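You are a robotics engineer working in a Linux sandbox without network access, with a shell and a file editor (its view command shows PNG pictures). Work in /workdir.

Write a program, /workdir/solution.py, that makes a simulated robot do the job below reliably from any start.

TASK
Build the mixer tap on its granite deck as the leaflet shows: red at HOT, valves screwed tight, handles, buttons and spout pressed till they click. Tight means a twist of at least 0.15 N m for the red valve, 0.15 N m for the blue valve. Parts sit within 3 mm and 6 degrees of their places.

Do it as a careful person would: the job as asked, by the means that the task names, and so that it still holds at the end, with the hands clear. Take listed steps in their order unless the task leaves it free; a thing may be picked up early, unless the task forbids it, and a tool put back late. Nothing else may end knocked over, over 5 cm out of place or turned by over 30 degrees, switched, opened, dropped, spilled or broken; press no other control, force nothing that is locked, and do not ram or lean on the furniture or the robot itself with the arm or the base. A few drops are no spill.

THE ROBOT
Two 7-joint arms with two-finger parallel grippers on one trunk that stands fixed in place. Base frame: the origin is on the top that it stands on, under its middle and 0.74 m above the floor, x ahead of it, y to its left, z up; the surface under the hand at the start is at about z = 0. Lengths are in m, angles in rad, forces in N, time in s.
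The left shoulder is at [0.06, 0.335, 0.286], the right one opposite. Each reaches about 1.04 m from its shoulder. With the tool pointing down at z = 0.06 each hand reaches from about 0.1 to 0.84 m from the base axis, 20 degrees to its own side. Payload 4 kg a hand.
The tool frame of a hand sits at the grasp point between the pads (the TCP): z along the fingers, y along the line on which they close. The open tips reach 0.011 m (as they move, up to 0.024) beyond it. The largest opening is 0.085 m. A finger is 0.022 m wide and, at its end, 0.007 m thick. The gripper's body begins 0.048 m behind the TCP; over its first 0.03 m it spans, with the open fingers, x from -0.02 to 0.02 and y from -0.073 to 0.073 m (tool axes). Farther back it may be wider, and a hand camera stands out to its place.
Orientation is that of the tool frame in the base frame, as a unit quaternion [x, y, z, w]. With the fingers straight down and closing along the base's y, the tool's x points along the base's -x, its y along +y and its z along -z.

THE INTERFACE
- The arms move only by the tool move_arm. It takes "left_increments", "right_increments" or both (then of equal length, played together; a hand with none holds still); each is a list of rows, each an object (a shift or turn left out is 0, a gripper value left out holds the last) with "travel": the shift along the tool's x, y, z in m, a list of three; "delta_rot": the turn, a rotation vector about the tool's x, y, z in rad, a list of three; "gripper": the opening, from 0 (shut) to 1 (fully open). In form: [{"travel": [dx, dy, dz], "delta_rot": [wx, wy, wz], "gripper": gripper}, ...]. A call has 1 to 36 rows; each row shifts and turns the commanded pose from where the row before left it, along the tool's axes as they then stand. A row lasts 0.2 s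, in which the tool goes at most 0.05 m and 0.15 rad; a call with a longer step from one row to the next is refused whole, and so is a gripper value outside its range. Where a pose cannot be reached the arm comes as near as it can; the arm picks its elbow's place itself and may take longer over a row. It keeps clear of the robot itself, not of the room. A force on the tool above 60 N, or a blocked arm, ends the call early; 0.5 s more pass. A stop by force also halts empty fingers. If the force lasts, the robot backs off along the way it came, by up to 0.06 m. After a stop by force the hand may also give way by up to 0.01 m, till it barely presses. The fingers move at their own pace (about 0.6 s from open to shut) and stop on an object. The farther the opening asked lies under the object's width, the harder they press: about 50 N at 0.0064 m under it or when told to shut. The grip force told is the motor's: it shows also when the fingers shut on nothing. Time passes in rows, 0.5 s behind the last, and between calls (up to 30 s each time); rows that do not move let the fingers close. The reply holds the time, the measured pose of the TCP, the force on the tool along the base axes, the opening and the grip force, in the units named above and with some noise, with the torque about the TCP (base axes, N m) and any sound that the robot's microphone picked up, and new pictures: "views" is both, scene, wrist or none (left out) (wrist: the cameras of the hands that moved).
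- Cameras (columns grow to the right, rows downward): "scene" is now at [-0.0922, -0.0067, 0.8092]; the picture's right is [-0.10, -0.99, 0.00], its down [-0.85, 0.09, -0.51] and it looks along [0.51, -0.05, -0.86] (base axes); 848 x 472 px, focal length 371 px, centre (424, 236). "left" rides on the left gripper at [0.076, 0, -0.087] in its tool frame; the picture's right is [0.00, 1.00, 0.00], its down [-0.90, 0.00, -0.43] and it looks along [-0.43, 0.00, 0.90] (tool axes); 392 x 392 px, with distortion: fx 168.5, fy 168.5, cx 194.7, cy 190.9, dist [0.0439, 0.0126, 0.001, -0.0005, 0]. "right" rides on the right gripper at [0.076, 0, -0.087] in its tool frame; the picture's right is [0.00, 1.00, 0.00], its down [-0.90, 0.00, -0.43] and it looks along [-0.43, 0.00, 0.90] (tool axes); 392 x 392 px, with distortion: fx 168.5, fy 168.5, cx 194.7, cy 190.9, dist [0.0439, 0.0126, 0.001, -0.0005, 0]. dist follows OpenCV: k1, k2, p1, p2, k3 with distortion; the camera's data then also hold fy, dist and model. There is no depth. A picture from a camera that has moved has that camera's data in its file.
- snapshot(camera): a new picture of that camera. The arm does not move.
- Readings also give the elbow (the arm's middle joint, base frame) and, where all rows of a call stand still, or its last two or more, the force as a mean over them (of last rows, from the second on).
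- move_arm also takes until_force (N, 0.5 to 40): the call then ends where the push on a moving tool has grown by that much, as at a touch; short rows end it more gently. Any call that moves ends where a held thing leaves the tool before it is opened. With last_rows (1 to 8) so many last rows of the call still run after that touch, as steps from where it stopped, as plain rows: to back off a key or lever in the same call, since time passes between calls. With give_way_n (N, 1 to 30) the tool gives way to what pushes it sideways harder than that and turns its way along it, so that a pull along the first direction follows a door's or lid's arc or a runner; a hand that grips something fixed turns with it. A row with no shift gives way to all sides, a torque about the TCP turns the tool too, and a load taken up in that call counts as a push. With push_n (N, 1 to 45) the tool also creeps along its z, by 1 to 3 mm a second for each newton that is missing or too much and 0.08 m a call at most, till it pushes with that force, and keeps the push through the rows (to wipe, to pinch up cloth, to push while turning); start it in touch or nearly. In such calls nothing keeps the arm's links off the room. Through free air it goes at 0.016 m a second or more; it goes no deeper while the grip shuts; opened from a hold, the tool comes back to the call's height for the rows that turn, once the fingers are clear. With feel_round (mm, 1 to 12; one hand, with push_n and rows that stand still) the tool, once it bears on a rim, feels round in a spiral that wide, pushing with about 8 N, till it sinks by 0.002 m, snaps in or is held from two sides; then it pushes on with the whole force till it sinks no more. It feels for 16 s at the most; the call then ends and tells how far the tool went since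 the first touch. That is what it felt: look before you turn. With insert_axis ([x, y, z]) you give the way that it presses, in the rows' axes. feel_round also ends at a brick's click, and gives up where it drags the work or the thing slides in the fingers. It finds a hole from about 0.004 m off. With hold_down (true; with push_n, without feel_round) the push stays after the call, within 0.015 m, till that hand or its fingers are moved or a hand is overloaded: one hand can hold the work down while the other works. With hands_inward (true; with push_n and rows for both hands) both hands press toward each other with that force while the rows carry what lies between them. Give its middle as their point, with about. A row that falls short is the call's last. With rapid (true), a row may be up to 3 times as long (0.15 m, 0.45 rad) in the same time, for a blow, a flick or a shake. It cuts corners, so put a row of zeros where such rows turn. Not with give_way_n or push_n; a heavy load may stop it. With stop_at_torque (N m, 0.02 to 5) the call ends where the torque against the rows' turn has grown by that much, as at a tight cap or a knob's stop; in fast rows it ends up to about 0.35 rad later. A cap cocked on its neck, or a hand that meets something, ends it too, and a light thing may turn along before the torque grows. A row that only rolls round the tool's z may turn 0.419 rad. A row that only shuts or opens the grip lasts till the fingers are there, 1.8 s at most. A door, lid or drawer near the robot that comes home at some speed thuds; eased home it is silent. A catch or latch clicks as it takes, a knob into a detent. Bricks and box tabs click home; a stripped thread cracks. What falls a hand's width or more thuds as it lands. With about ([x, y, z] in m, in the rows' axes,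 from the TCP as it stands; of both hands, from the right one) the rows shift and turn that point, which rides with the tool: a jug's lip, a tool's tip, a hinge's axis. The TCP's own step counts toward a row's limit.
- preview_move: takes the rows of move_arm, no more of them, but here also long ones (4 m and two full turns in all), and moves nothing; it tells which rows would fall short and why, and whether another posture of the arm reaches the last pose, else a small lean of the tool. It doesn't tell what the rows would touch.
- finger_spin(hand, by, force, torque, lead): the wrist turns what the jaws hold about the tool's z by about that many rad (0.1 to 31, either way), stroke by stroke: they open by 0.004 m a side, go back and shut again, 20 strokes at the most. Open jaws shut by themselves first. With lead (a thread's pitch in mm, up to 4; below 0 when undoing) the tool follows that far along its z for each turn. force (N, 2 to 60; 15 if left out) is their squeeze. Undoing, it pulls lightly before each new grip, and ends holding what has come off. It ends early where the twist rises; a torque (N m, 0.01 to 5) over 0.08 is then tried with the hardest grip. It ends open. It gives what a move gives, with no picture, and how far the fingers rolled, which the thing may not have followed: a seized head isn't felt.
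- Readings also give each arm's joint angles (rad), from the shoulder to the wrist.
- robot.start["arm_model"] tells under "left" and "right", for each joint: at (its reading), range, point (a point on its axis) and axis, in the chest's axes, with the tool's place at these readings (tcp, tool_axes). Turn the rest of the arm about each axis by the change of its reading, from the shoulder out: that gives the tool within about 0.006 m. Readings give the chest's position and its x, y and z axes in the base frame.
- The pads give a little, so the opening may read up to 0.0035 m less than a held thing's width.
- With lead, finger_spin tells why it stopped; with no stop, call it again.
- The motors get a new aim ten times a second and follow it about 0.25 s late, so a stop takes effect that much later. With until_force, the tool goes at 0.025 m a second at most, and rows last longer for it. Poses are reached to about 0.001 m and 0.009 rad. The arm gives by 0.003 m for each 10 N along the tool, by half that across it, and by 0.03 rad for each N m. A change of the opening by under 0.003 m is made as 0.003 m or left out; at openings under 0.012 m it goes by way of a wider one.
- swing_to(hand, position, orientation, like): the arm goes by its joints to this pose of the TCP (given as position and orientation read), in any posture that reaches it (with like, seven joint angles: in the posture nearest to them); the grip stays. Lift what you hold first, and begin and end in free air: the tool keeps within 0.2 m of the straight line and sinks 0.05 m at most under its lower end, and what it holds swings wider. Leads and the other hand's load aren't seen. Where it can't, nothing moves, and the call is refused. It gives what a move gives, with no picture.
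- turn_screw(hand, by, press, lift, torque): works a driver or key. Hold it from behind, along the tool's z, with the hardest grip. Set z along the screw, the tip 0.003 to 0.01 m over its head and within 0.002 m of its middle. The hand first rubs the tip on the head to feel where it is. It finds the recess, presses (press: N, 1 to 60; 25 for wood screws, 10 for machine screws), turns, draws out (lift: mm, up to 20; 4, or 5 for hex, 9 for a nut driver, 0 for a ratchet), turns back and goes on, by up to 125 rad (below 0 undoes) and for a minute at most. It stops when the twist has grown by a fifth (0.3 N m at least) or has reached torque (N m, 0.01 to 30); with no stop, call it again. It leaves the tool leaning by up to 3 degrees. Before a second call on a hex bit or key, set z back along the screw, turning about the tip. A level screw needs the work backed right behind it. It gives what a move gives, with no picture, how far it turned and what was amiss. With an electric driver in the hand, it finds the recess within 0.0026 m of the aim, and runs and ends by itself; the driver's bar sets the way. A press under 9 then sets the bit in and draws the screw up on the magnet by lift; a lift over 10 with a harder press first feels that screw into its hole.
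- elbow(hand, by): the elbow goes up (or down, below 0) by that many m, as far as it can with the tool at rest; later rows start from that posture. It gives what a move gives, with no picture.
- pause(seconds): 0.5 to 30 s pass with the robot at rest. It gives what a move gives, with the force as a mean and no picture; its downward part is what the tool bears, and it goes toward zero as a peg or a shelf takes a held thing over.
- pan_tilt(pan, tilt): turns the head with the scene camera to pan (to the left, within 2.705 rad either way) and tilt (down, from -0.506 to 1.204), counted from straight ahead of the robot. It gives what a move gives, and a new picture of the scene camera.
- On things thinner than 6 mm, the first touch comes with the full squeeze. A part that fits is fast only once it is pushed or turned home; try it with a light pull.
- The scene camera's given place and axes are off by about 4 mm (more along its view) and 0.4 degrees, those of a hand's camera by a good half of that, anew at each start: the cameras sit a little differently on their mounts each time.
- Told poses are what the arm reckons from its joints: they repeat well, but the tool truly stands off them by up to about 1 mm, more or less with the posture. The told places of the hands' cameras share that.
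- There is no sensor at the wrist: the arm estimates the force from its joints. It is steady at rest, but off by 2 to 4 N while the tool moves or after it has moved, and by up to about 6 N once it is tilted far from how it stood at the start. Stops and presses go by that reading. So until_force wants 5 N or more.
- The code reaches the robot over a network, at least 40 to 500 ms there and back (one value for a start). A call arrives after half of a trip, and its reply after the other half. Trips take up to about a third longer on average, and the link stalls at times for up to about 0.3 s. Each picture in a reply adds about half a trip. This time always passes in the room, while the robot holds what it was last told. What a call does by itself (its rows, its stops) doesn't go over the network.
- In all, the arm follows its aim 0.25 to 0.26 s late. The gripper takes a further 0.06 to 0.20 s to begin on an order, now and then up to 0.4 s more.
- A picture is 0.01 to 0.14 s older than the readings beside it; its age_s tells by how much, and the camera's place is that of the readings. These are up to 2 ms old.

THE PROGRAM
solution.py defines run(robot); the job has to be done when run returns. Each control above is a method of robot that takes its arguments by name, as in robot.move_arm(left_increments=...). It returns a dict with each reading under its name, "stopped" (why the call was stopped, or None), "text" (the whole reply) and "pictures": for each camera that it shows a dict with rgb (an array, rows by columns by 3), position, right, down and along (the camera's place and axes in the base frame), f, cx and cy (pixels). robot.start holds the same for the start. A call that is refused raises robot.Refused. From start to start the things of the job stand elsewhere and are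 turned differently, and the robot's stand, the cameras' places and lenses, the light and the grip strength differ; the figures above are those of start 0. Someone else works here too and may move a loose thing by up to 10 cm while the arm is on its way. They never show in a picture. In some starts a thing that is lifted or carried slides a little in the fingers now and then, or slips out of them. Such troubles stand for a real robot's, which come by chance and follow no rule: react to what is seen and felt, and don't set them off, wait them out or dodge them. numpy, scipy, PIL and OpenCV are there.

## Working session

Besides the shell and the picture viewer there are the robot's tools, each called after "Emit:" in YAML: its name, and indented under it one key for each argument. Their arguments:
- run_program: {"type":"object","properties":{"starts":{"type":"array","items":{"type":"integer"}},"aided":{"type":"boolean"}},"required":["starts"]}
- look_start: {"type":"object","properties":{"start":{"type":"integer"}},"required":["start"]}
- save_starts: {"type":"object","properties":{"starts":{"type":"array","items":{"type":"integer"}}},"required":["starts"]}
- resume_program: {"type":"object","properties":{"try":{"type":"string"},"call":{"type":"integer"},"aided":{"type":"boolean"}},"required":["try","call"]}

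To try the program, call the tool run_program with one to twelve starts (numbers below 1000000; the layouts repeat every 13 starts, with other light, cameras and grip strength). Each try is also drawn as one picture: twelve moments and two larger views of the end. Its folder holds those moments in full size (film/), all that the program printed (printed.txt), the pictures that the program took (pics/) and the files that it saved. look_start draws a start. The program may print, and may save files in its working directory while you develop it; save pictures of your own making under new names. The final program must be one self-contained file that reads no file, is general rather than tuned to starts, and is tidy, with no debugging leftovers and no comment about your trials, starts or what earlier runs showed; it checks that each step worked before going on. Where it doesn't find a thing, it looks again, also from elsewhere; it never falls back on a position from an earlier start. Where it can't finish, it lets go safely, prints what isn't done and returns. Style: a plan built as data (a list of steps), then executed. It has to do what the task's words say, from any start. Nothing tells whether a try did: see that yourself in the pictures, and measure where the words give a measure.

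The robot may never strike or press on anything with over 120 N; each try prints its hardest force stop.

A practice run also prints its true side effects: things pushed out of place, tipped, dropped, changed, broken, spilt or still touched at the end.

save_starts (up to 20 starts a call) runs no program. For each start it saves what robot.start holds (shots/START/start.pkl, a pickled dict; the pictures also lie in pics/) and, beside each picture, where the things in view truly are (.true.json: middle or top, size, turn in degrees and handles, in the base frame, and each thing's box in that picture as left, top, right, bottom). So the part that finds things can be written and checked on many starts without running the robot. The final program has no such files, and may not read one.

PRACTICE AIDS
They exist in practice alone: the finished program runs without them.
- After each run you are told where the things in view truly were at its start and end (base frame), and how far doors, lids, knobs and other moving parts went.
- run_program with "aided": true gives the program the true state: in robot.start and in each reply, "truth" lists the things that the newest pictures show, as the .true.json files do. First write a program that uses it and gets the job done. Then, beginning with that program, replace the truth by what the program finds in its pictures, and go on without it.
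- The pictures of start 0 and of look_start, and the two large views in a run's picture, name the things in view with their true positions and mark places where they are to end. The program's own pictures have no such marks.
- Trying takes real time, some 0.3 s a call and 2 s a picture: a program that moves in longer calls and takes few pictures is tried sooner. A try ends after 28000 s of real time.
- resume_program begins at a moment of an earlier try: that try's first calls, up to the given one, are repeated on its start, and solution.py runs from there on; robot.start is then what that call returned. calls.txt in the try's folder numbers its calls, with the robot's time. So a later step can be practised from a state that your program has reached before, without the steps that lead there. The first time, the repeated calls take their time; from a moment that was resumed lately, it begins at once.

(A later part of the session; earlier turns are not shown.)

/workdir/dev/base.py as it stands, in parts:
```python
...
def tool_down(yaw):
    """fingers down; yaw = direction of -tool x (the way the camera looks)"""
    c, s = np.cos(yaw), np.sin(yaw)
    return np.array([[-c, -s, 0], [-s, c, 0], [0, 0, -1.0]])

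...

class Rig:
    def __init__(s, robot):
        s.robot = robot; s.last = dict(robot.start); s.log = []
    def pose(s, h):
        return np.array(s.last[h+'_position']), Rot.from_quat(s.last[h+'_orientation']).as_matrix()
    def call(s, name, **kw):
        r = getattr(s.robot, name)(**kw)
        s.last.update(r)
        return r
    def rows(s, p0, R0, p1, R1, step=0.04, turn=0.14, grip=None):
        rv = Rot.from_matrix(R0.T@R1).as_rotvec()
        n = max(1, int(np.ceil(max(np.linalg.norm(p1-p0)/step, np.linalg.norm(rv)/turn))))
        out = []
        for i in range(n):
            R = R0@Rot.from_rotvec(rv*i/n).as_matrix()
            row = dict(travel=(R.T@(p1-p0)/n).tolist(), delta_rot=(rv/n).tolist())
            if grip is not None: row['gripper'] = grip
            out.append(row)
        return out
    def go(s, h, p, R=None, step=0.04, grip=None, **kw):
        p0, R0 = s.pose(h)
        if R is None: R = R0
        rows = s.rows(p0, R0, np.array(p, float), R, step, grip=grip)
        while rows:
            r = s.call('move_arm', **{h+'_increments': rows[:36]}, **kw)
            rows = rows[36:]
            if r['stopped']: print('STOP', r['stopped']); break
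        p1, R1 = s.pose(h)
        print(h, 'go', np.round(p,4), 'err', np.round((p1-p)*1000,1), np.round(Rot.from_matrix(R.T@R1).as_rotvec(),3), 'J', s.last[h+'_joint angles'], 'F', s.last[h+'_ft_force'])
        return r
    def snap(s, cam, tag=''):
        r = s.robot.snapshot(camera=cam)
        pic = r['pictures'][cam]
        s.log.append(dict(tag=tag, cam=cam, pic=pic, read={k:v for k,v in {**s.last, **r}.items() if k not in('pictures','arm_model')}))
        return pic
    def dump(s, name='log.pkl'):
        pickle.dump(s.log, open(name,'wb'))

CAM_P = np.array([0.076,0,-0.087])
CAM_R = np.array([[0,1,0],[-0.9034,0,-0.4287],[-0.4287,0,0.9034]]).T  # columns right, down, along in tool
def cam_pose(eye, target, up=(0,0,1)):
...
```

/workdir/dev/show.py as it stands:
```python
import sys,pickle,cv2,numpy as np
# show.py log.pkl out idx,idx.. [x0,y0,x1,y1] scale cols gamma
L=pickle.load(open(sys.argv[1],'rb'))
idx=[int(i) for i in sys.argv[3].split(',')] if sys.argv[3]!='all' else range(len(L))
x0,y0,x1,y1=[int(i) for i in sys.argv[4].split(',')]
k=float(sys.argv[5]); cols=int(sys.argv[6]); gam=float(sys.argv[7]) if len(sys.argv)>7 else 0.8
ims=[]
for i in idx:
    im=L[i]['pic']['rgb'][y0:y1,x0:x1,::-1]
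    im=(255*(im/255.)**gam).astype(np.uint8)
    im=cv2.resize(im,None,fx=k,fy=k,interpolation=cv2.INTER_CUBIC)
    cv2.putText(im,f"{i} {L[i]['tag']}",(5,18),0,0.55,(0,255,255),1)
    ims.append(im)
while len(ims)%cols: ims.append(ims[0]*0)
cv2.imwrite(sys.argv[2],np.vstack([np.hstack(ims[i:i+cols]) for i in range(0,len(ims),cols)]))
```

View /workdir/v/a.png

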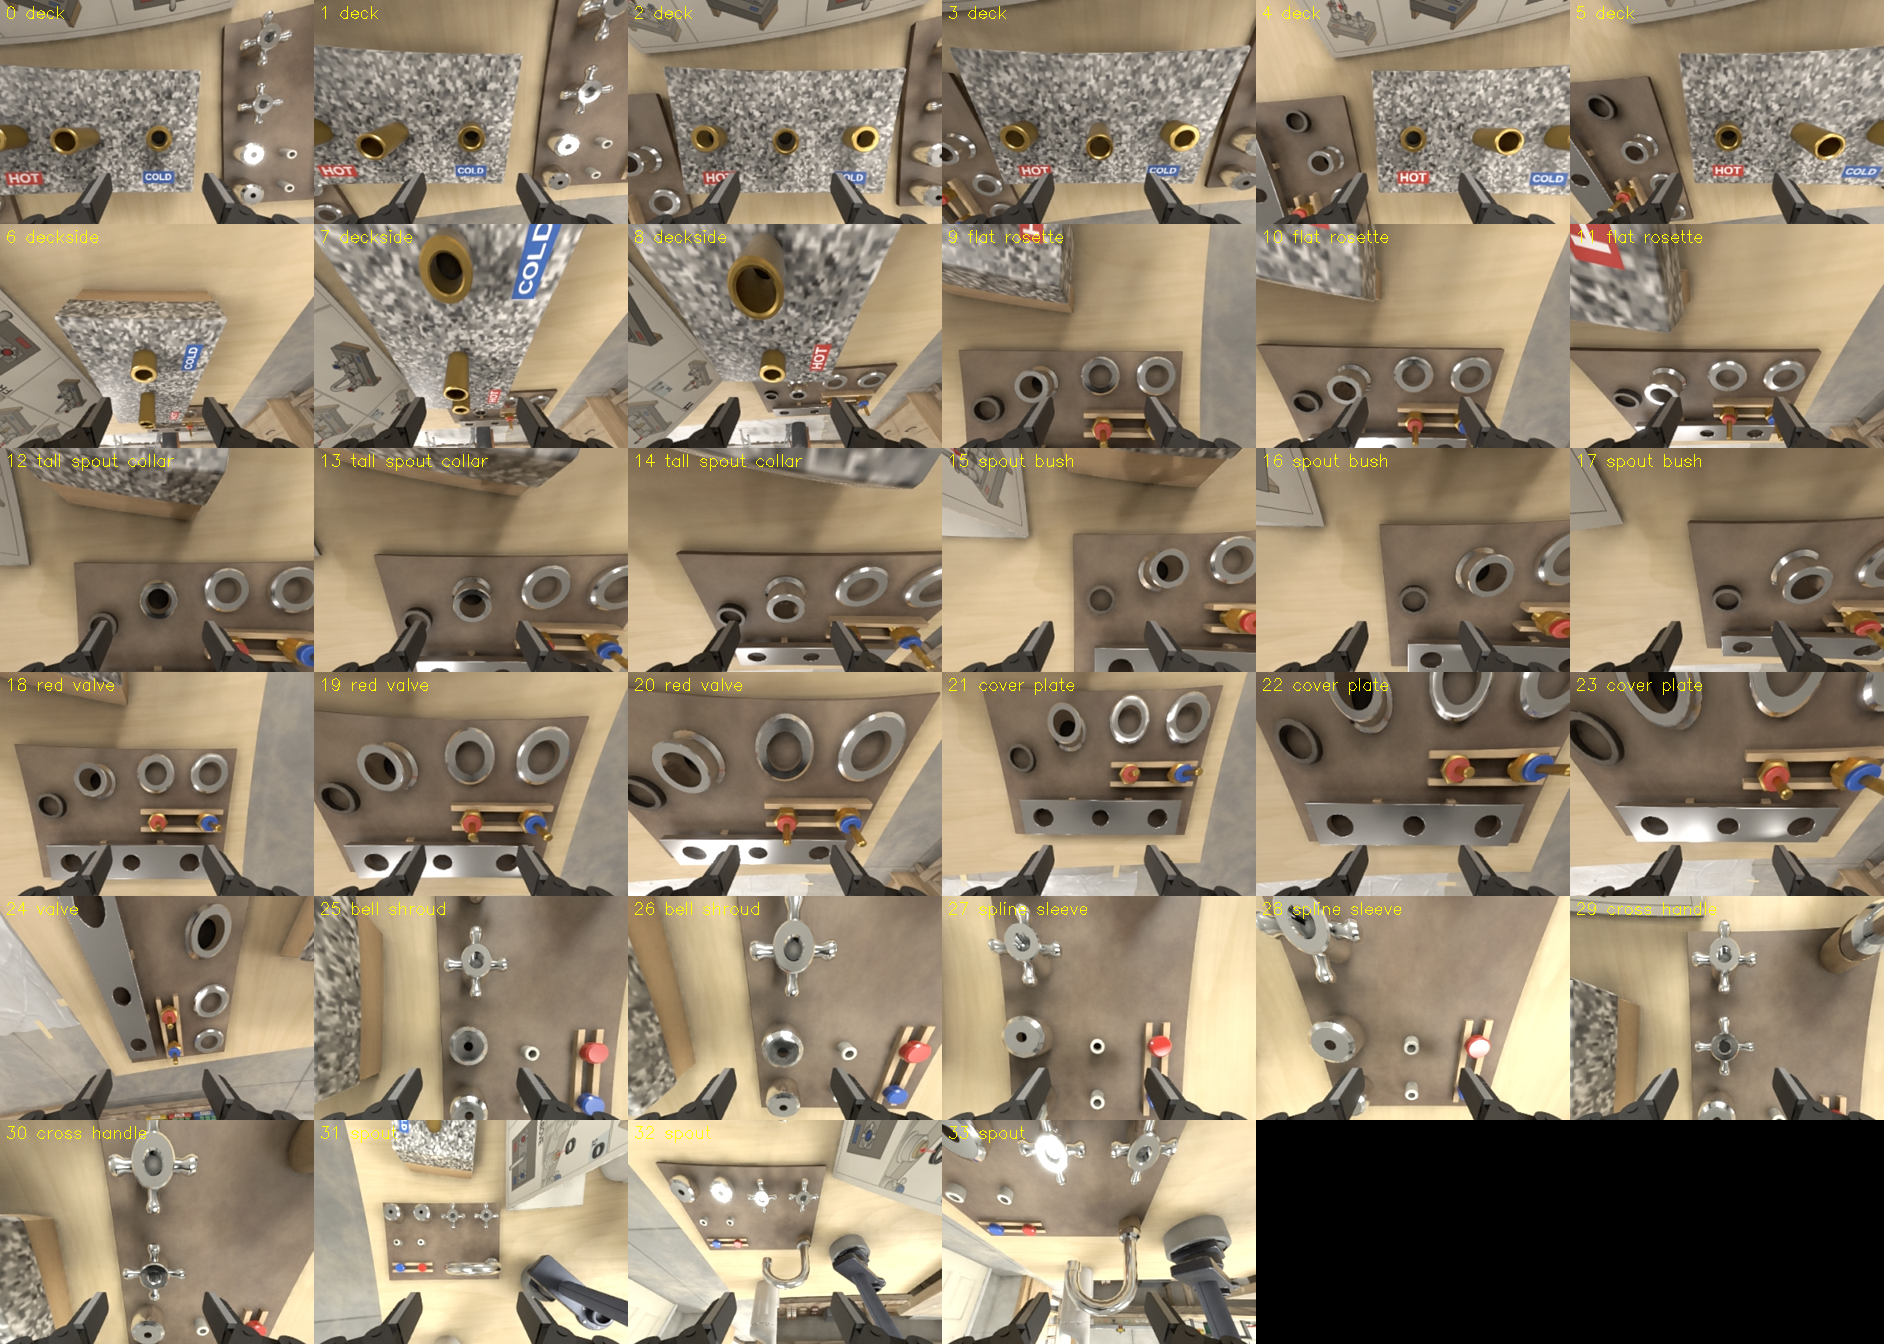

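View /workdir/v/b.png

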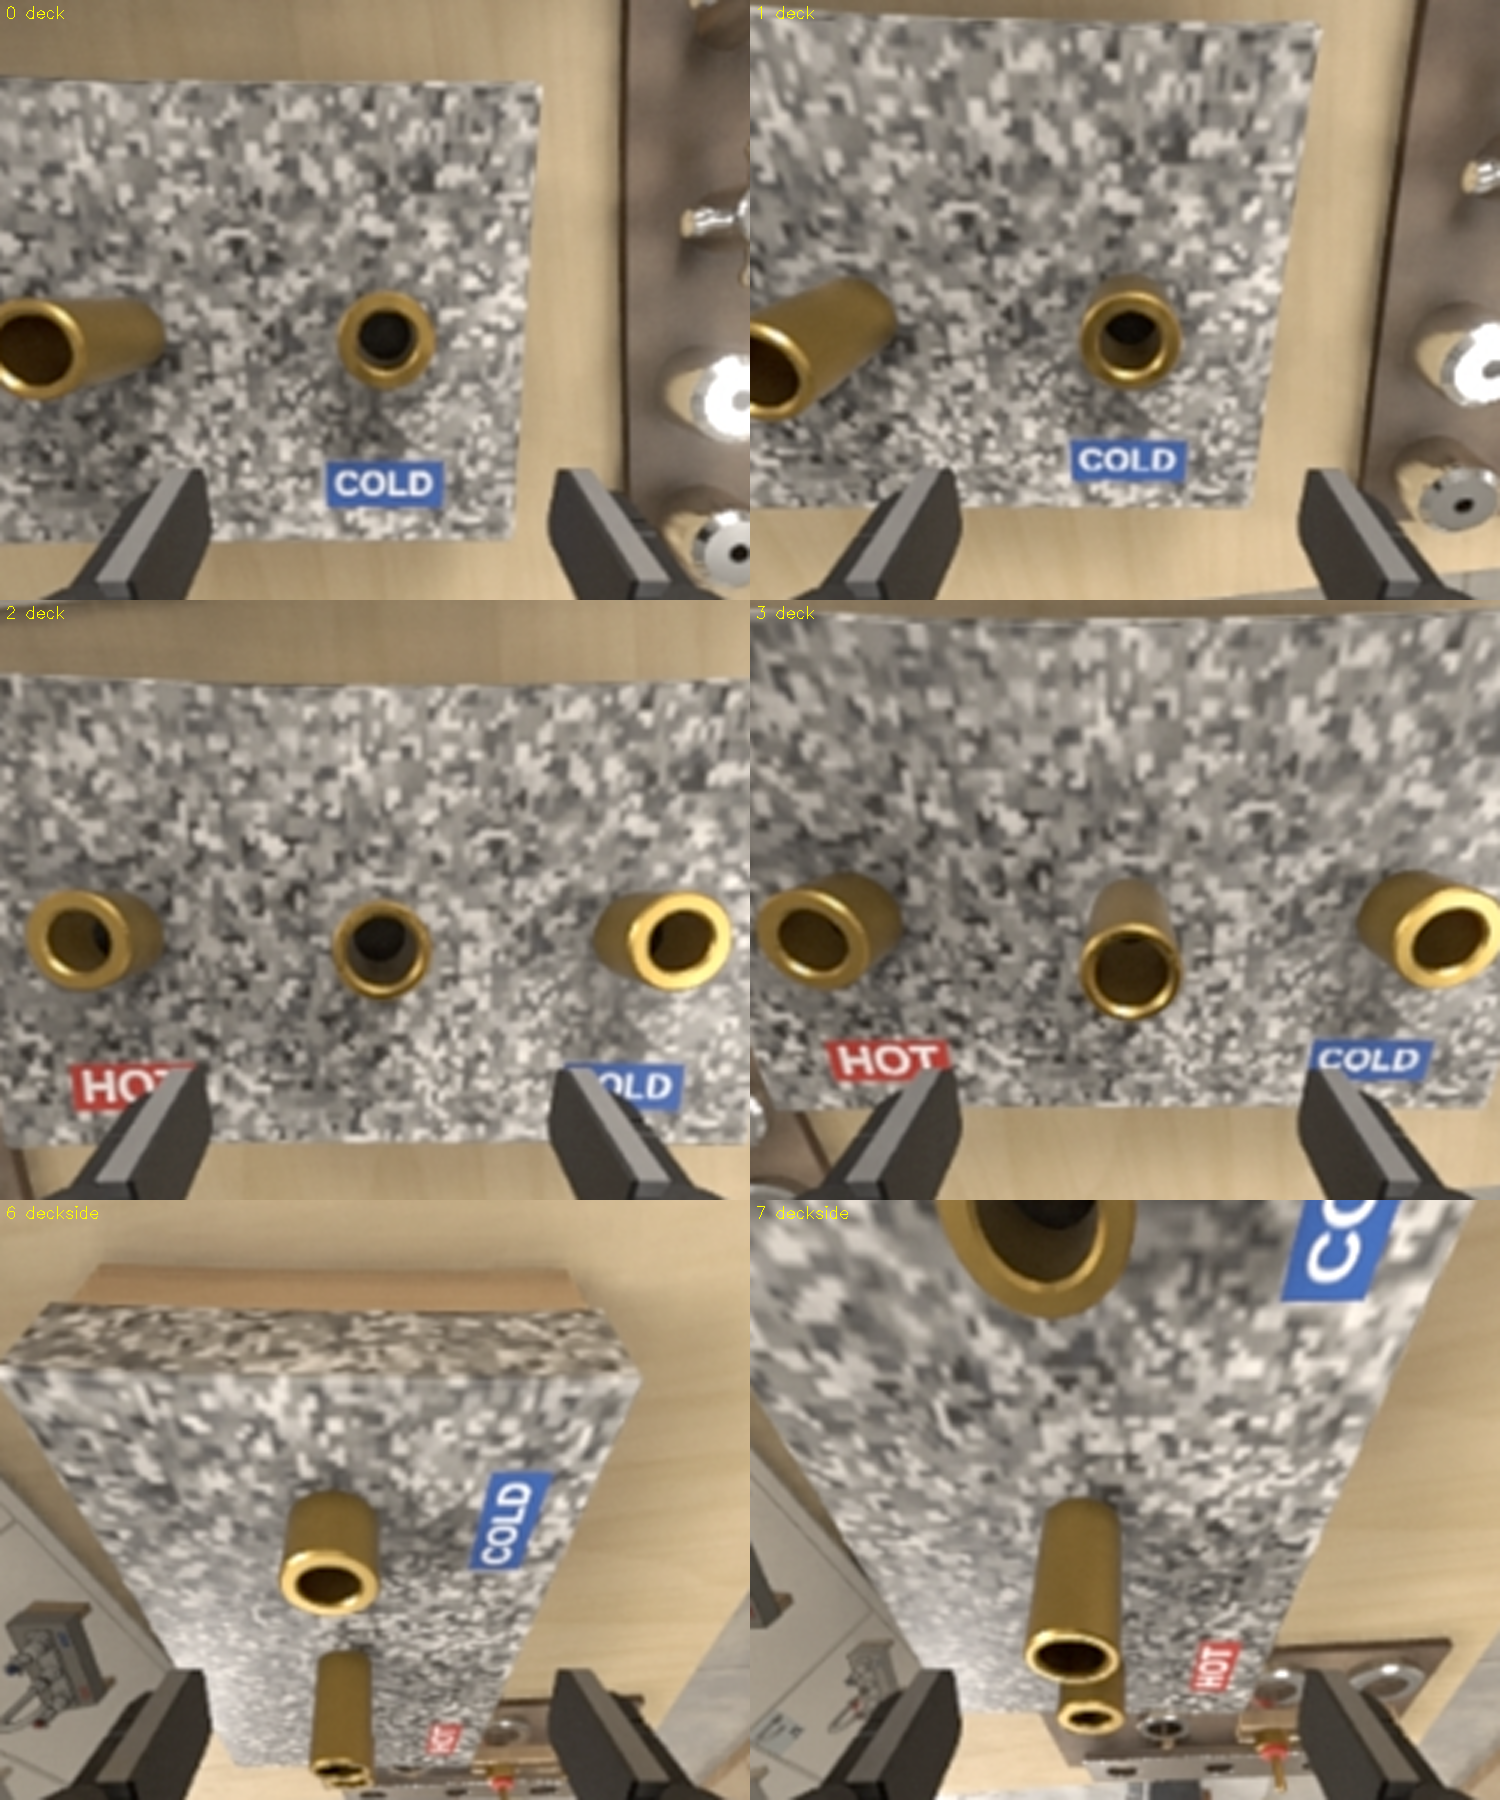

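```bash
cd /workdir; python3 dev/show.py runs/004_start3/log.pkl v/a.png 13,17,20,23 60,40,392,260 2.6 2
python3 dev/show.py runs/004_start3/log.pkl v/b.png 26,28,30,33 90,20,350,260 3.3 2 1
```

```text
(no output)
```

View /workdir/v/a.png

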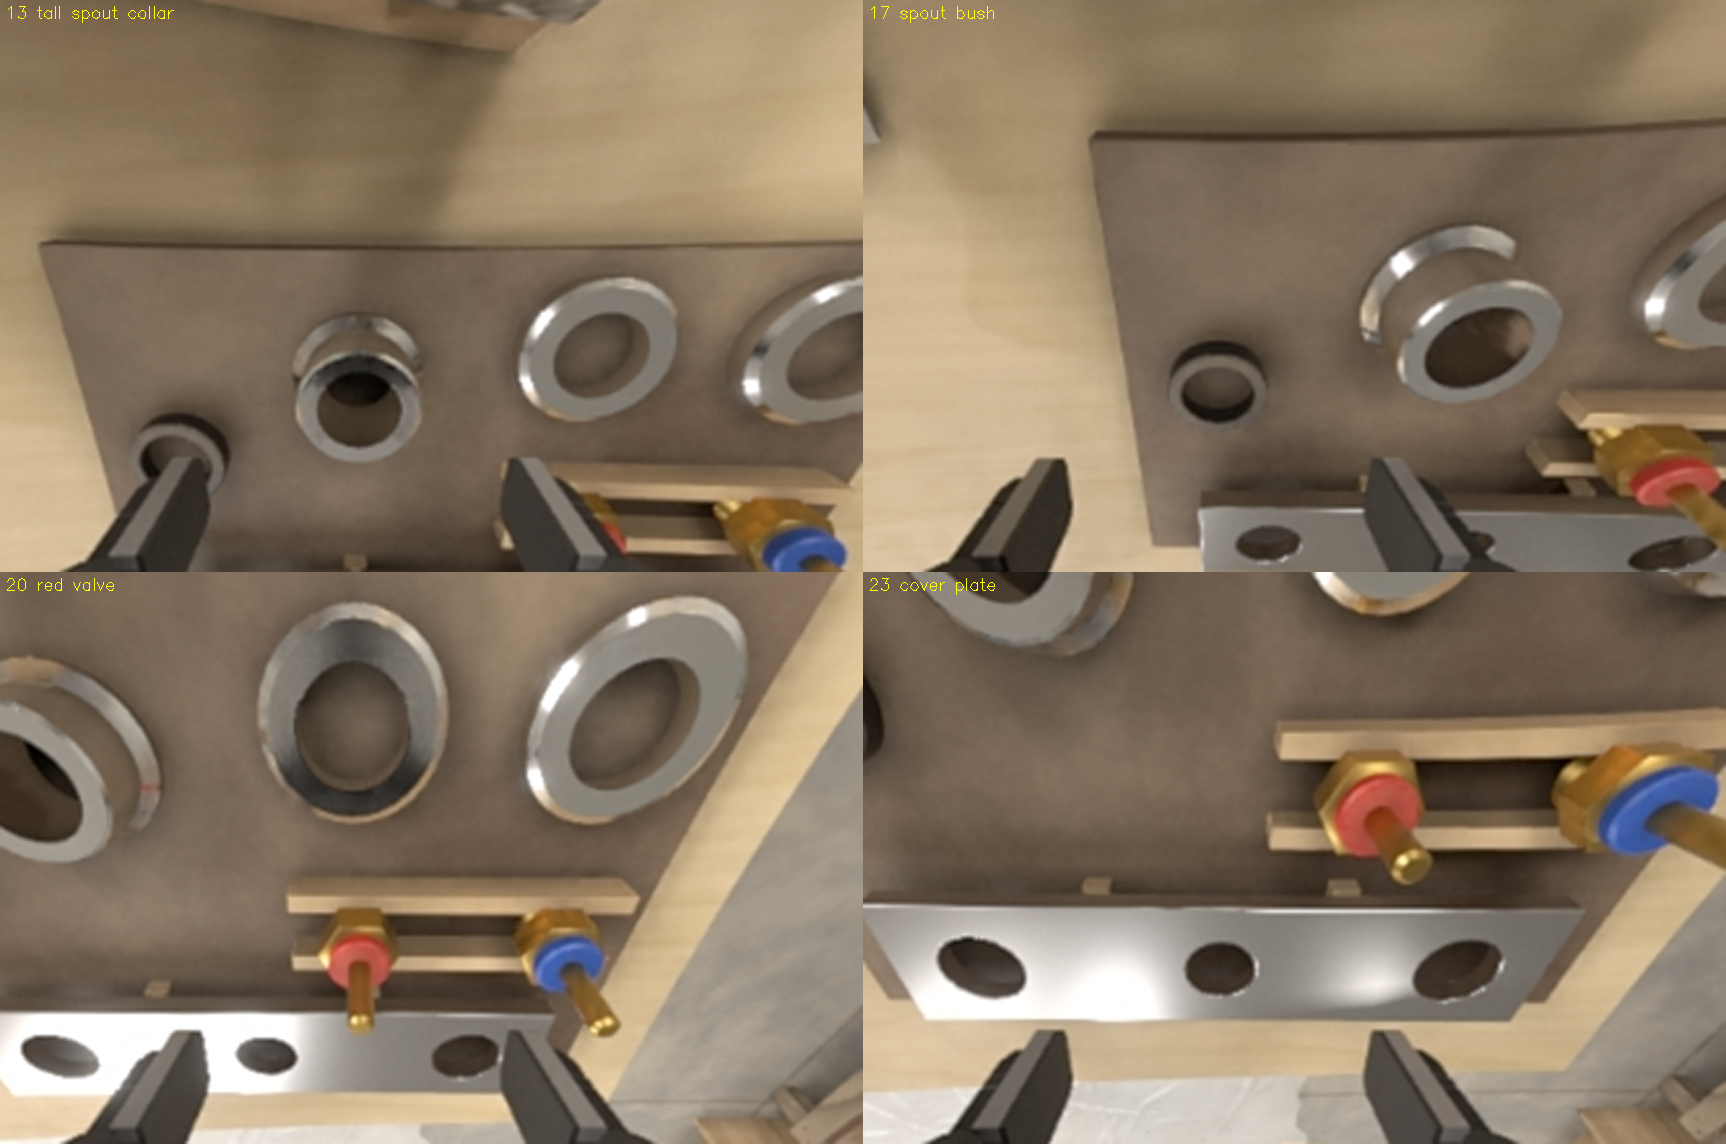

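View /workdir/v/b.png

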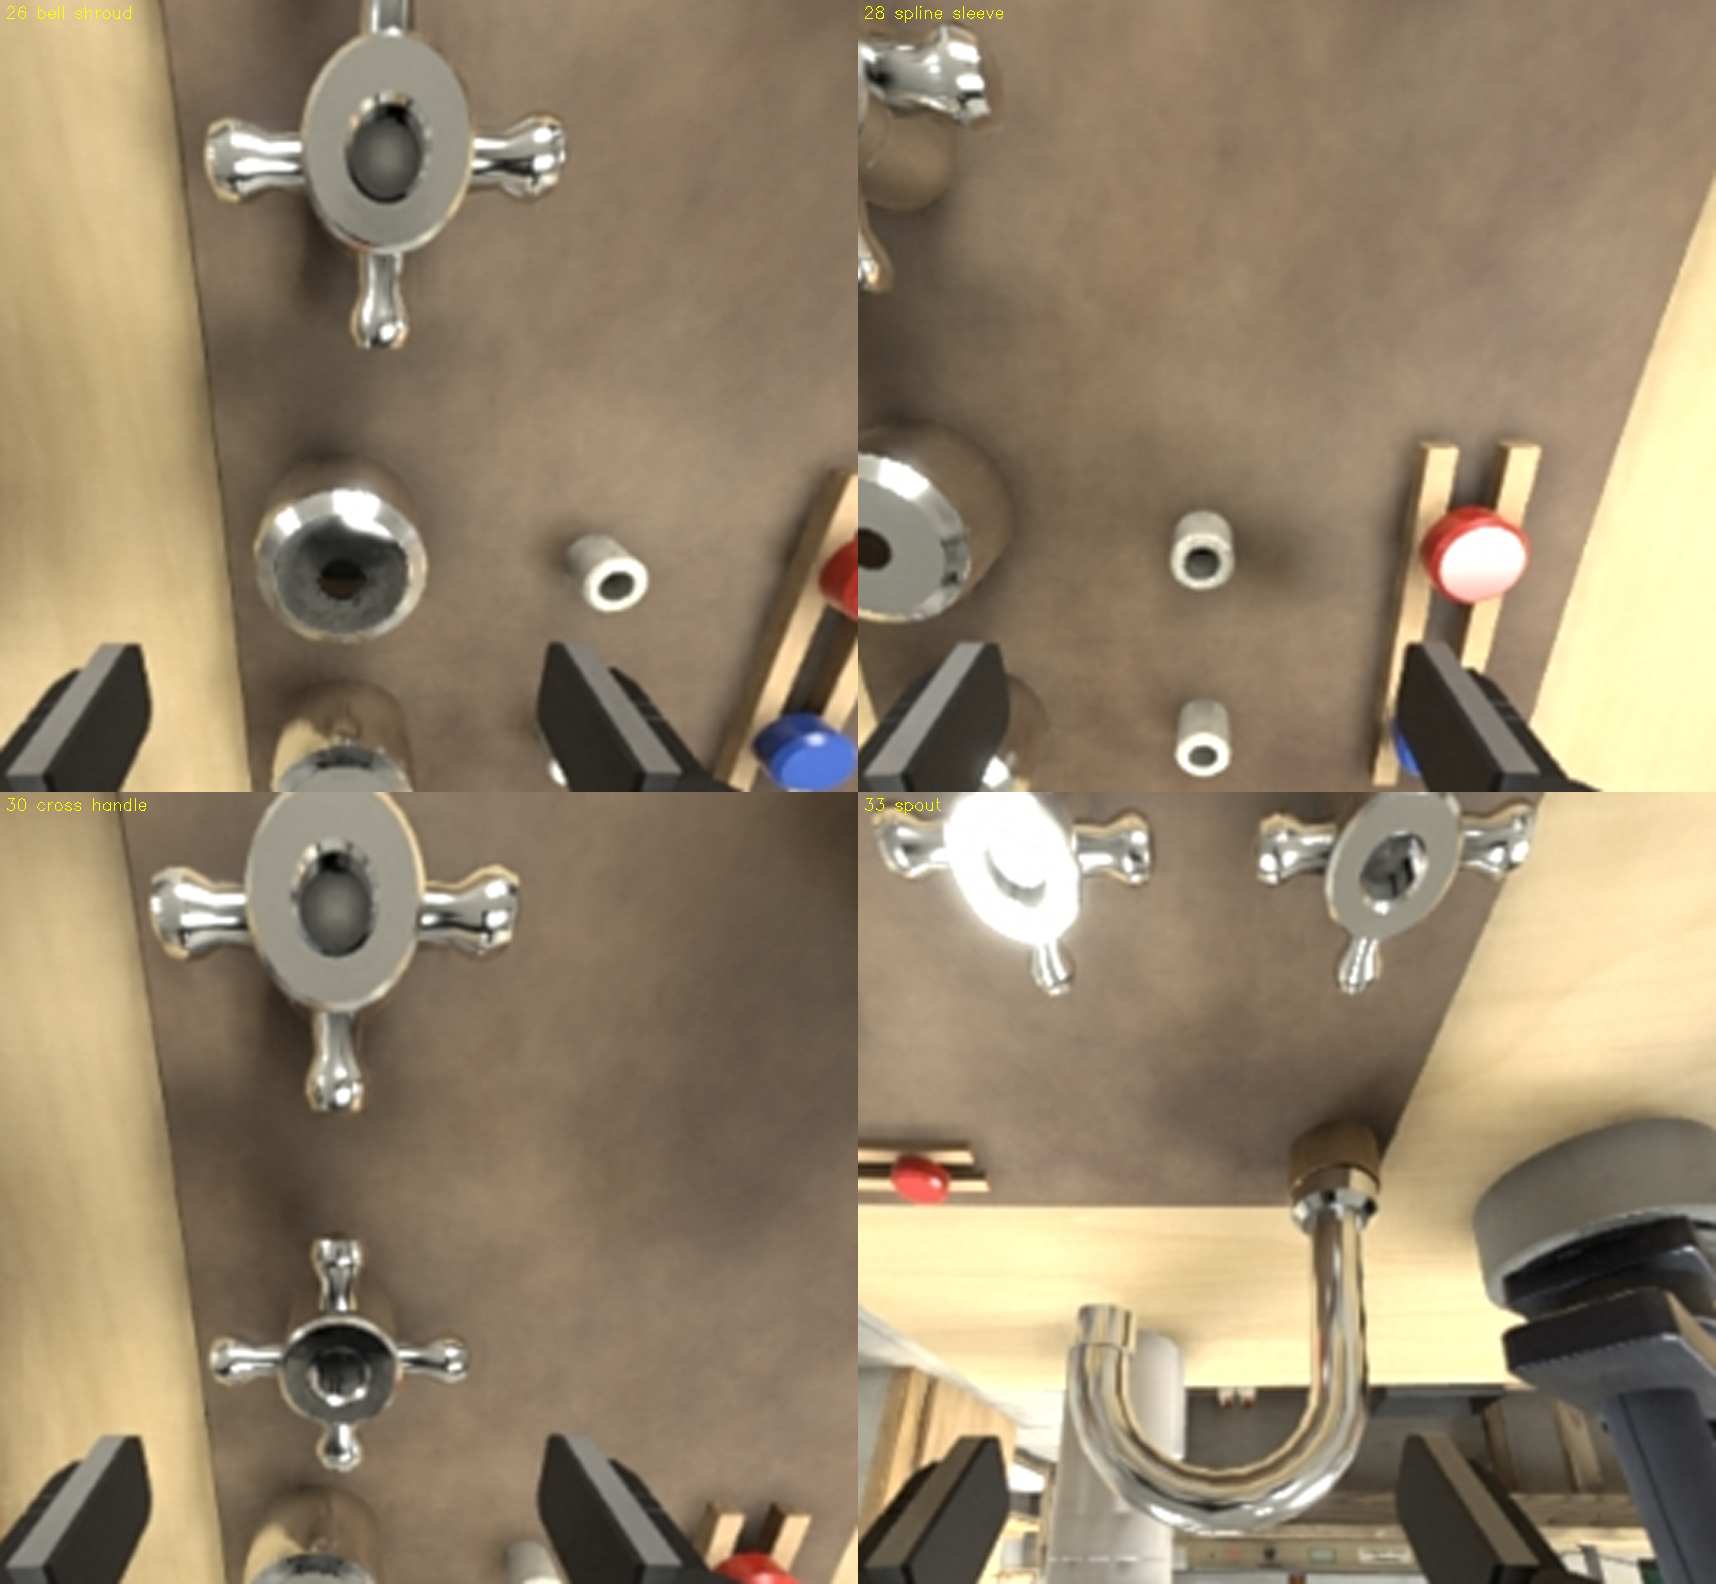

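```bash
cd /workdir; python3 -c "
import sys; sys.path.insert(0,'dev')
from base import *
np.set_printoptions(precision=4,suppress=True,linewidth=200)
for s in [0,1,2,3,5,6,7,8,9,10,11,12]:
    st=pickle.load(open(f'shots/{s}/start.pkl','rb'))
    for h in ('left','right'):
        c=st['pictures'][h]; p=np.array(st[h+'_position']); R=Rot.from_quat(st[h+'_orientation']).as_matrix()
        Rc=np.stack([c['right'],c['down'],c['along']],1)
        print(s,h,R.T@(c['position']-p),Rot.from_matrix(CAM_R.T@R.T@Rc).as_rotvec(),c['f'],c['fy'],c['cx'],c['cy'],c['dist'],c['rgb'].shape, st['pictures']['scene']['f'])
L=pickle.load(open('runs/004_start3/log.pkl','rb'))
for l in L[:10]:
    h='right';c=l['pic'];st=l['read']; p=np.array(st[h+'_position']); R=Rot.from_quat(st[h+'_orientation']).as_matrix()
    Rc=np.stack([c['right'],c['down'],c['along']],1)
    print(R.T@(c['position']-p),Rot.from_matrix(CAM_R.T@R.T@Rc).as_rotvec(), c['age_s'])
"
```

```text
0 left [ 0.0758 -0.0011 -0.0865] [-0.      0.0007 -0.0002] 168.5 168.5 194.7 190.9 [ 0.0439  0.0126  0.001  -0.0005  0.    ] (392, 392, 3) 370.6
0 right [ 0.0771 -0.0013 -0.0873] [ 0.0007  0.     -0.0014] 168.5 168.5 194.7 190.9 [ 0.0439  0.0126  0.001  -0.0005  0.    ] (392, 392, 3) 370.6
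1 left [ 0.0756 -0.0009 -0.0864] [-0.0018  0.0011 -0.0006] 168.5 168.5 194.7 190.9 [ 0.0439  0.0126  0.001  -0.0005  0.    ] (392, 392, 3) 315.8
1 right [ 0.0777 -0.0008 -0.0872] [-0.0018  0.0003 -0.0009] 168.5 168.5 194.7 190.9 [ 0.0439  0.0126  0.001  -0.0005  0.    ] (392, 392, 3) 315.8
2 left [ 0.0749 -0.0006 -0.0866] [-0.0009  0.0018 -0.0003] 168.5 168.5 194.7 190.9 [ 0.0439  0.0126  0.001  -0.0005  0.    ] (392, 392, 3) 284.0
2 right [ 0.0757 -0.0014 -0.0874] [-0.002   0.0014  0.0013] 168.5 168.5 194.7 190.9 [ 0.0439  0.0126  0.001  -0.0005  0.    ] (392, 392, 3) 284.0
3 left [ 0.0759 -0.0006 -0.0864] [-0.0007  0.0023  0.0001] 168.5 168.5 194.7 190.9 [ 0.0439  0.0126  0.001  -0.0005  0.    ] (392, 392, 3) 387.4
3 right [ 0.0771  0.0002 -0.0872] [-0.0013  0.0008  0.0004] 168.5 168.5 194.7 190.9 [ 0.0439  0.0126  0.001  -0.0005  0.    ] (392, 392, 3) 387.4
5 left [ 0.0753  0.0008 -0.0864] [-0.0023  0.001  -0.0019] 168.5 168.5 194.7 190.9 [ 0.0439  0.0126  0.001  -0.0005  0.    ] (392, 392, 3) 323.7
5 right [ 0.0737 -0.0007 -0.0875] [-0.0023  0.0014 -0.002 ] 168.5 168.5 194.7 190.9 [ 0.0439  0.0126  0.001  -0.0005  0.    ] (392, 392, 3) 323.7
6 left [ 0.075  -0.0001 -0.0864] [-0.0014 -0.0007 -0.0006] 168.5 168.5 194.7 190.9 [ 0.0439  0.0126  0.001  -0.0005  0.    ] (392, 392, 3) 384.4
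6 right [ 0.0753 -0.0022 -0.0872] [-0.0017  0.0008 -0.0005] 168.5 168.5 194.7 190.9 [ 0.0439  0.0126  0.001  -0.0005  0.    ] (392, 392, 3) 384.4
7 left [ 0.0761 -0.0004 -0.0866] [-0.0037 -0.0014 -0.    ] 168.5 168.5 194.7 190.9 [ 0.0439  0.0126  0.001  -0.0005  0.    ] (392, 392, 3) 334.5
7 right [ 0.0778  0.     -0.0874] [-0.003   0.0002  0.0005] 168.5 168.5 194.7 190.9 [ 0.0439  0.0126  0.001  -0.0005  0.    ] (392, 392, 3) 334.5
8 left [ 0.076   0.0003 -0.0867] [-0.0003 -0.0011  0.0013] 168.5 168.5 194.7 190.9 [ 0.0439  0.0126  0.001  -0.0005  0.    ] (392, 392, 3) 371.5
8 right [ 0.0754  0.0014 -0.087 ] [-0.001  -0.0021 -0.0003] 168.5 168.5 194.7 190.9 [ 0.0439  0.0126  0.001  -0.0005  0.    ] (392, 392, 3) 371.5
9 left [ 0.0759  0.0004 -0.0866] [-0.0035  0.0005 -0.0019] 168.5 168.5 194.7 190.9 [ 0.0439  0.0126  0.001  -0.0005  0.    ] (392, 392, 3) 385.8
9 right [ 0.0748  0.0015 -0.087 ] [-0.0026  0.0016 -0.0012] 168.5 168.5 194.7 190.9 [ 0.0439  0.0126  0.001  -0.0005  0.    ] (392, 392, 3) 385.8
10 left [ 0.0761  0.0006 -0.0863] [-0.0006  0.0017  0.0005] 168.5 168.5 194.7 190.9 [ 0.0439  0.0126  0.001  -0.0005  0.    ] (392, 392, 3) 292.2
10 right [ 0.0752  0.002  -0.0871] [-0.0001  0.001   0.0005] 168.5 168.5 194.7 190.9 [ 0.0439  0.0126  0.001  -0.0005  0.    ] (392, 392, 3) 292.2
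11 left [ 0.0754 -0.0004 -0.0864] [-0.0035 -0.0005  0.0016] 168.5 168.5 194.7 190.9 [ 0.0439  0.0126  0.001  -0.0005  0.    ] (392, 392, 3) 379.3
11 right [ 0.0763 -0.0013 -0.0872] [-0.003   0.0007  0.0029] 168.5 168.5 194.7 190.9 [ 0.0439  0.0126  0.001  -0.0005  0.    ] (392, 392, 3) 379.3
12 left [ 0.0756 -0.0005 -0.0868] [-0.003  -0.     -0.0013] 168.5 168.5 194.7 190.9 [ 0.0439  0.0126  0.001  -0.0005  0.    ] (392, 392, 3) 385.6
12 right [ 0.0768 -0.0007 -0.0873] [-0.0023 -0.0005 -0.0009] 168.5 168.5 194.7 190.9 [ 0.0439  0.0126  0.001  -0.0005  0.    ] (392, 392, 3) 385.6
[ 0.0768  0.001  -0.087 ] [-0.0012  0.0016 -0.0008] 0.038
[ 0.0764  0.001  -0.0868] [-0.0006  0.0031 -0.0007] 0.045
[ 0.078   0.0006 -0.0869] [-0.0026  0.0017  0.0009] 0.05
[ 0.0768  0.001  -0.0873] [-0.0017  0.0018  0.0001] 0.042
[ 0.0773  0.0006 -0.0866] [-0.0016 -0.0021 -0.0026] 0.037
[ 0.0771  0.0005 -0.0872] [-0.0013  0.004   0.0002] 0.047
[ 0.0765 -0.0016 -0.0879] [ 0.0005  0.0022 -0.0002] 0.041
[ 0.0768 -0.0011 -0.0874] [-0.0039  0.0012 -0.0007] 0.035
[ 0.077  -0.0014 -0.0879] [-0.0007  0.0016 -0.0025] 0.027
[ 0.0769 -0.0015 -0.0883] [-0.0034  0.0028  0.0008] 0.029
```

```bash
cd /workdir; python3 -c "
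import sys; sys.path.insert(0,'dev')
from base import *
np.set_printoptions(precision=1,suppress=True,linewidth=200)
for f in ('runs/004_start3/log.pkl','runs/003_start8/log.pkl'):
  L=pickle.load(open(f,'rb'))
  for i,l in enumerate(L):
    h=l['cam'];c=l['pic'];st=l['read']; p=np.array(st[h+'_position']); R=Rot.from_quat(st[h+'_orientation']).as_matrix()
    Rc=np.stack([c['right'],c['down'],c['along']],1)
    d=(R.T@(c['position']-p)-CAM_P)*1000
    print(i,h,d,R@d,Rot.from_matrix(CAM_R.T@R.T@Rc).as_rotvec()*1000, p*1000, st[h+'_joint angles'])
"
```

```text
0 right [ 0.8  1.  -0. ] [-1.2  0.4  0.2] [-1.2  1.6 -0.8] [434.2 -47.7 144.7] [0.283, 0.81, -0.67, 1.388, 0.426, 1.344, 2.752]
1 right [0.4 1.  0.2] [-0.9  0.6 -0.2] [-0.6  3.1 -0.7] [424.9 -52.  145.4] [0.201, 0.642, -0.703, 1.691, 0.482, 0.99, 2.681]
2 right [2.  0.6 0.1] [-2.  -0.7  0.4] [-2.6  1.7  0.9] [ 485.5 -119.6  144. ] [0.126, 0.826, -0.667, 1.361, 0.461, 1.372, 2.918]
3 right [ 0.8  1.  -0.3] [-1.2  0.3  0.3] [-1.7  1.8  0.1] [ 477.2 -125.4  144.7] [0.019, 0.651, -0.688, 1.672, 0.478, 0.995, 2.873]
4 right [1.3 0.6 0.4] [-1.4 -0.3 -0.1] [-1.6 -2.1 -2.6] [ 535.9 -193.7  144.7] [-0.052, 0.885, -0.757, 1.288, 0.574, 1.436, 3.026]
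5 right [ 1.1  0.5 -0.2] [-1.2 -0.2  0.2] [-1.3  4.   0.2] [ 529.8 -199.7  145. ] [-0.239, 0.771, -0.888, 1.58, 0.653, 1.119, 2.939]
6 right [ 0.5 -1.6 -0.9] [-1.8 -0.2  0.6] [ 0.5  2.2 -0.2] [411.  -55.1 144.5] [0.728, 0.641, -0.358, 1.688, 0.696, 1.168, 0.759]
7 right [ 0.8 -1.1 -0.4] [-1.5  0.1  0. ] [-3.9  1.2 -0.7] [ 462.7 -128.4  144.3] [0.539, 0.593, -0.332, 1.768, 0.738, 1.051, 0.902]
8 right [ 1.  -1.4 -0.9] [-1.9  0.3  0.3] [-0.7  1.6 -2.5] [ 513.7 -202.6  145.6] [0.367, 0.581, -0.295, 1.782, 0.778, 0.972, 1.056]
9 right [ 0.9 -1.5 -1.3] [-1.4 -0.7  1.5] [-3.4  2.8  0.8] [ 696.4 -267.9   84.4] [-0.136, 1.278, -0.578, 0.492, 0.272, 1.644, 2.182]
10 right [ 1.1 -0.9 -0.9] [-1.4  0.2  0.9] [ 0.5  2.5 -1.2] [ 682.6 -251.6   86.1] [-0.07, 1.005, -0.471, 1.044, 0.433, 1.18, 1.939]
11 right [ 0.5 -0.7 -0.8] [-1.   0.   0.6] [ 2.3  2.1 -1.6] [ 668.4 -236.    85. ] [0.099, 0.883, -0.321, 1.312, 0.606, 0.948, 1.649]
12 right [ 0.7 -1.7  1.3] [-2.  -0.3 -1. ] [-1.4 -0.4 -0.2] [ 645.5 -332.6   70.4] [-0.309, 1.143, -0.543, 0.874, 0.241, 1.442, 2.241]
13 right [ 0.8 -0.8 -0.4] [-1.1  0.1  0.4] [ 1.5  0.9 -1.3] [ 635.6 -322.5   69.4] [-0.211, 0.911, -0.435, 1.312, 0.407, 1.005, 2.009]
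14 right [ 1.4 -1.   0.3] [-1.5  0.3 -0.6] [-1.4 -0.  -0.3] [ 628.8 -313.5   70.5] [-0.016, 0.794, -0.26, 1.555, 0.6, 0.752, 1.717]
15 right [ 0.5 -1.1  0. ] [-1.1 -0.4  0.2] [ 0.  -0.3 -0.1] [ 614.7 -405.3   70. ] [-0.435, 1.089, -0.494, 0.988, 0.216, 1.4, 2.37]
16 right [ 0.4 -0.6 -0.9] [-0.7 -0.1  0.9] [-0.4  1.6 -0.5] [ 603.1 -390.9   69.5] [-0.335, 0.852, -0.4, 1.436, 0.372, 0.934, 2.138]
17 right [ 0.6 -1.1 -0.5] [-1.3 -0.2  0.3] [ 1.   0.1 -1.7] [ 594.6 -380.    71. ] [-0.113, 0.721, -0.201, 1.707, 0.581, 0.63, 1.819]
18 right [ 1.  -1.1  0.6] [-1.6  0.1 -0.3] [-0.1  0.3 -2.5] [ 738.1 -310.6  113. ] [-0.061, 1.37, -0.415, 0.08, 0.237, 1.843, 2.297]
19 right [ 0.6 -1.3 -0.2] [-1.3 -0.4  0.2] [ 0.4  1.3 -1.2] [ 736.1 -306.5   84.9] [-0.075, 1.126, -0.356, 0.73, 0.328, 1.328, 2.138]
20 right [ 0.5 -0.8 -0.6] [-1.1 -0.1  0.5] [ 0.6  0.7 -2.7] [ 728.4 -300.1   84. ] [0.033, 0.97, -0.232, 1.093, 0.48, 0.997, 1.909]
21 right [ 0.9 -0.9 -0.4] [-1.3  0.   0.6] [-1.9  1.2 -1.7] [ 745.6 -380.5  133.4] [-0.122, 1.349, -0.358, 0.042, 0.258, 1.855, 2.388]
22 right [ 0.7 -1.7 -0.8] [-1.7 -0.7  0.8] [-1.8  2.5 -1.3] [ 743.3 -375.    84.9] [-0.124, 1.133, -0.199, 0.682, 0.188, 1.339, 2.299]
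23 right [-0.2 -0.8 -1.4] [-0.7 -0.5  1.4] [-0.5  2.1 -1.9] [ 731.2 -363.1   85. ] [-0.021, 0.951, -0.126, 1.11, 0.367, 0.946, 2.066]
24 right [ 0.4  0.6 -1.9] [-1.   0.1  1.8] [-4.8 -1.1 -1.6] [ 740.9 -305.6  159.9] [-0.4, 1.405, -1.827, 1.0, 1.623, 1.663, 3.063]
25 left [-0.1 -0.2  0.2] [ 0.2 -0.1 -0.2] [-5.2  1.2 -2.5] [363.1  92.2  60. ] [0.316, 0.661, -0.145, 1.937, -0.335, 0.723, 2.265]
26 left [ 0.3 -0.2  0.2] [-0.2 -0.3 -0.2] [-2.4  1.5 -0.2] [355.9  85.9  59.8] [0.763, 0.564, 0.108, 2.054, -0.117, 0.527, 1.855]
27 left [0.  0.1 0.5] [-0.2 -0.1 -0.5] [-2.   0.3 -2.3] [326.  149.   54.9] [0.18, 0.607, -0.187, 2.124, -0.325, 0.616, 2.361]
28 left [ 0.5 -0.3  0.6] [-0.2 -0.6 -0.6] [-3.4  2.9  1.2] [318.3 142.6  56. ] [0.681, 0.492, 0.086, 2.262, -0.131, 0.389, 1.939]
29 left [0.  0.2 0.7] [-0.3 -0.  -0.7] [-1.8  0.8 -2.2] [301.8  48.7  59.9] [0.433, 0.625, -0.213, 2.049, -0.374, 0.597, 2.133]
30 left [ 0.3 -0.7  0.2] [ 0.3 -0.7 -0.2] [-3.6  2.5 -0.1] [293.4  43.   59.8] [0.956, 0.546, 0.103, 2.096, -0.122, 0.503, 1.662]
31 left [-0.3  0.1  0.5] [-0.2 -0.  -0.6] [-4.3  3.5 -1.2] [156.2 111.4 269.8] [1.004, -0.367, -0.222, 2.307, 0.058, 0.876, -0.394]
32 left [-0.6  0.8  0.4] [-1.1 -0.  -0.1] [-3.   0.5 -1.2] [259.4  -7.1 269.7] [0.962, 0.572, -0.037, 1.3, -0.051, 1.726, -0.136]
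33 left [ 0.4  0.2 -0.1] [ 0.  -0.4 -0.2] [-3.9  2.2 -0.7] [225.3  30.8 168.9] [0.956, 0.792, -0.049, 1.419, -0.065, 1.681, -0.133]
0 right [ 0.5 -0.9 -0.2] [ 0.5  0.9 -0. ] [-2.8 -3.6  2.7] [275.9  14.1 253.2] [0.878, 0.529, 0.175, 1.445, -0.38, 1.574, -0.586]
1 right [ 0.2 -2.  -0.2] [0.2 2.  0.1] [-2.8  1.   3.1] [ 189.7 -121.   250.1] [0.845, 0.164, 0.185, 1.979, -0.283, 1.367, -0.506]
2 right [-0.2 -0.6 -0.9] [0.1 0.6 0.9] [-1.6 -4.6  1.2] [183.7  11.2 249.7] [1.035, 0.37, 0.127, 1.686, -0.367, 1.398, -0.738]
3 right [ 0.4 -0.7 -0.2] [0.4 0.8 0. ] [-2.9 -2.5  1.2] [178.3 139.4 251.5] [1.138, 0.595, 0.084, 1.302, -0.408, 1.487, -0.934]
4 right [-0.3 -1.3 -0.5] [-0.1  1.3  0.6] [ 0.3 -0.7  2.4] [205. 141. 183.] [1.089, 0.695, 0.077, 1.356, -0.414, 1.361, -0.84]
5 right [-0.2 -2.2 -0.4] [-0.1  2.2  0.4] [-1.2  4.   2.8] [210.7  10.6 184.3] [0.981, 0.473, 0.119, 1.756, -0.374, 1.227, -0.639]
6 right [ 0.  -2.  -0.4] [0.1 2.  0.4] [-2.6  1.2  1.5] [ 217.4 -118.7  184.3] [0.787, 0.314, 0.169, 2.028, -0.293, 1.18, -0.403]
```

```bash
cd /workdir; python3 - <<'EOF'
s=open('dev/base.py').read()
a=s.index('class Rig:'); b=s.index('CAM_P =')
new='''class Rig:
    def __init__(s, robot):
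        s.robot = robot; s.last = dict(robot.start); s.log = []
        s.cmd = {h: s.pose(h) for h in ('left','right')}
    def pose(s, h):
        return np.array(s.last[h+'_position']), Rot.from_quat(s.last[h+'_orientation']).as_matrix()
    def call(s, name, **kw):
        r = getattr(s.robot, name)(**kw)
        s.last.update(r)
        return r
    def rows(s, p0, R0, p1, R1, step=0.04, turn=0.14, grip=None):
        rv = Rot.from_matrix(R0.T@R1).as_rotvec()
        n = max(1, int(np.ceil(max(np.linalg.norm(p1-p0)/step, np.linalg.norm(rv)/turn))))
        out = []
        for i in range(n):
            R = R0@Rot.from_rotvec(rv*i/n).as_matrix()
            row = dict(travel=(R.T@(p1-p0)/n).tolist(), delta_rot=(rv/n).tolist())
            if grip is not None: row['gripper'] = grip
            out.append(row)
        return out
    def report(s, h, what, r):
        p, R = s.cmd[h]; p1, R1 = s.pose(h)
        print(round(s.last['t'],1), h, what, np.round(p1*1000,1), 'err', np.round((p1-p)*1000,1), np.round(Rot.from_matrix(R.T@R1).as_rotvec()*1000), 'J', s.last[h+'_joint angles'], 'F', s.last[h+'_ft_force'], 'T', s.last[h+'_wrist_torque'], 'w', s.last[h+'_grip_width'], s.last[h+'_finger_force'])
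        extra = [l for l in r['text'].split('\\n') if not l.startswith(('left_','right_','t:','chest','head pan')) and 'joints allow' not in l]
        if r['stopped'] or extra: print('     >>', r['stopped'], extra)
    def go(s, h, p, R=None, step=0.04, grip=None, still=0, tag=None, **kw):
        p0, R0 = s.cmd[h]
        if R is None: R = R0
        p = np.array(p, float)
        rows = s.rows(p0, R0, p, R, step, grip=grip)+[dict(travel=[0,0,0])]*still
        while rows:
            k = dict(kw)
            if tag is not None and len(rows)<=36: k['views']='wrist'
            r = s.call('move_arm', **{h+'_increments': rows[:36]}, **k)
            rows = rows[36:]
            if r['stopped']: break
        s.cmd[h] = (p, R)
        s.report(h, 'go', r)
        if r['stopped']: s.cmd[h] = s.pose(h)
        if tag is not None: s.keep(h, r, tag)
        return r
    def keep(s, cam, r, tag):
        s.log.append(dict(tag=tag, cam=cam, pic=r['pictures'][cam], read={k:v for k,v in {**s.last, **r}.items() if k not in('pictures','arm_model')}))
    def snap(s, cam, tag=''):
        r = s.robot.snapshot(camera=cam)
        s.keep(cam, r, tag)
        return r['pictures'][cam]
    def dump(s, name='log.pkl'):
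        pickle.dump(s.log, open(name,'wb'))

'''
open('dev/base.py','w').write(s[:a]+new+s[b:])
EOF
cat > dev/p3.py <<'EOF'
def run(robot):
    g = Rig(robot)
    T = robot.start['truth']
    def get(n,i=0): return [t for t in T if t['name']==n][i]
    def frame(t):
        a = np.radians(t['yaw']-90); return a, np.array([np.cos(a),np.sin(a),0]), np.array([-np.sin(a),np.cos(a),0])
    Z = np.array([0,0,1.])
    d = get('granite tap deck'); a,u,v = frame(d); c = np.array(d['centre']); c[2]=0.0
    g.go('left',[0.3,0.36,0.36], tool_down(1.2))
    for h,sg in (('right',-1),('left',1)):
        y0 = a+sg*np.pi/2
        g.go(h, c+0.3*Z, tool_down(y0))
        g.go(h, c+0.24*Z, tool_down(y0), still=2, tag='cal')
        for dy,z,k in ((0,0.15,0),(-0.7,0.15,0),(0.8,0.15,0),(1.57,0.15,0),(0,0.15,1),(0,0.15,-1),(0,0.19,0)):
            g.go(h, c+z*Z+0.015*u+k*0.09*v, tool_down(y0+sg*dy), still=2, tag='cal')
            r = g.call('pause', seconds=0.5); g.report(h,'pause',r)
        for ax,an in ((0,0.3),(0,-0.3),(1,0.3),(1,-0.3)):
            rv = np.zeros(3); rv[ax]=an
            g.go(h, c+0.165*Z, tool_down(y0)@Rot.from_rotvec(rv).as_matrix(), still=2, tag='cal')
        g.go(h, c+0.3*Z, tool_down(y0))
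        g.go(h, [0.4,sg*0.36,0.36], tool_down(sg*1.2))
    g.dump()
EOF
cat dev/base.py dev/p3.py > solution.py
```

```text
(no output)
```

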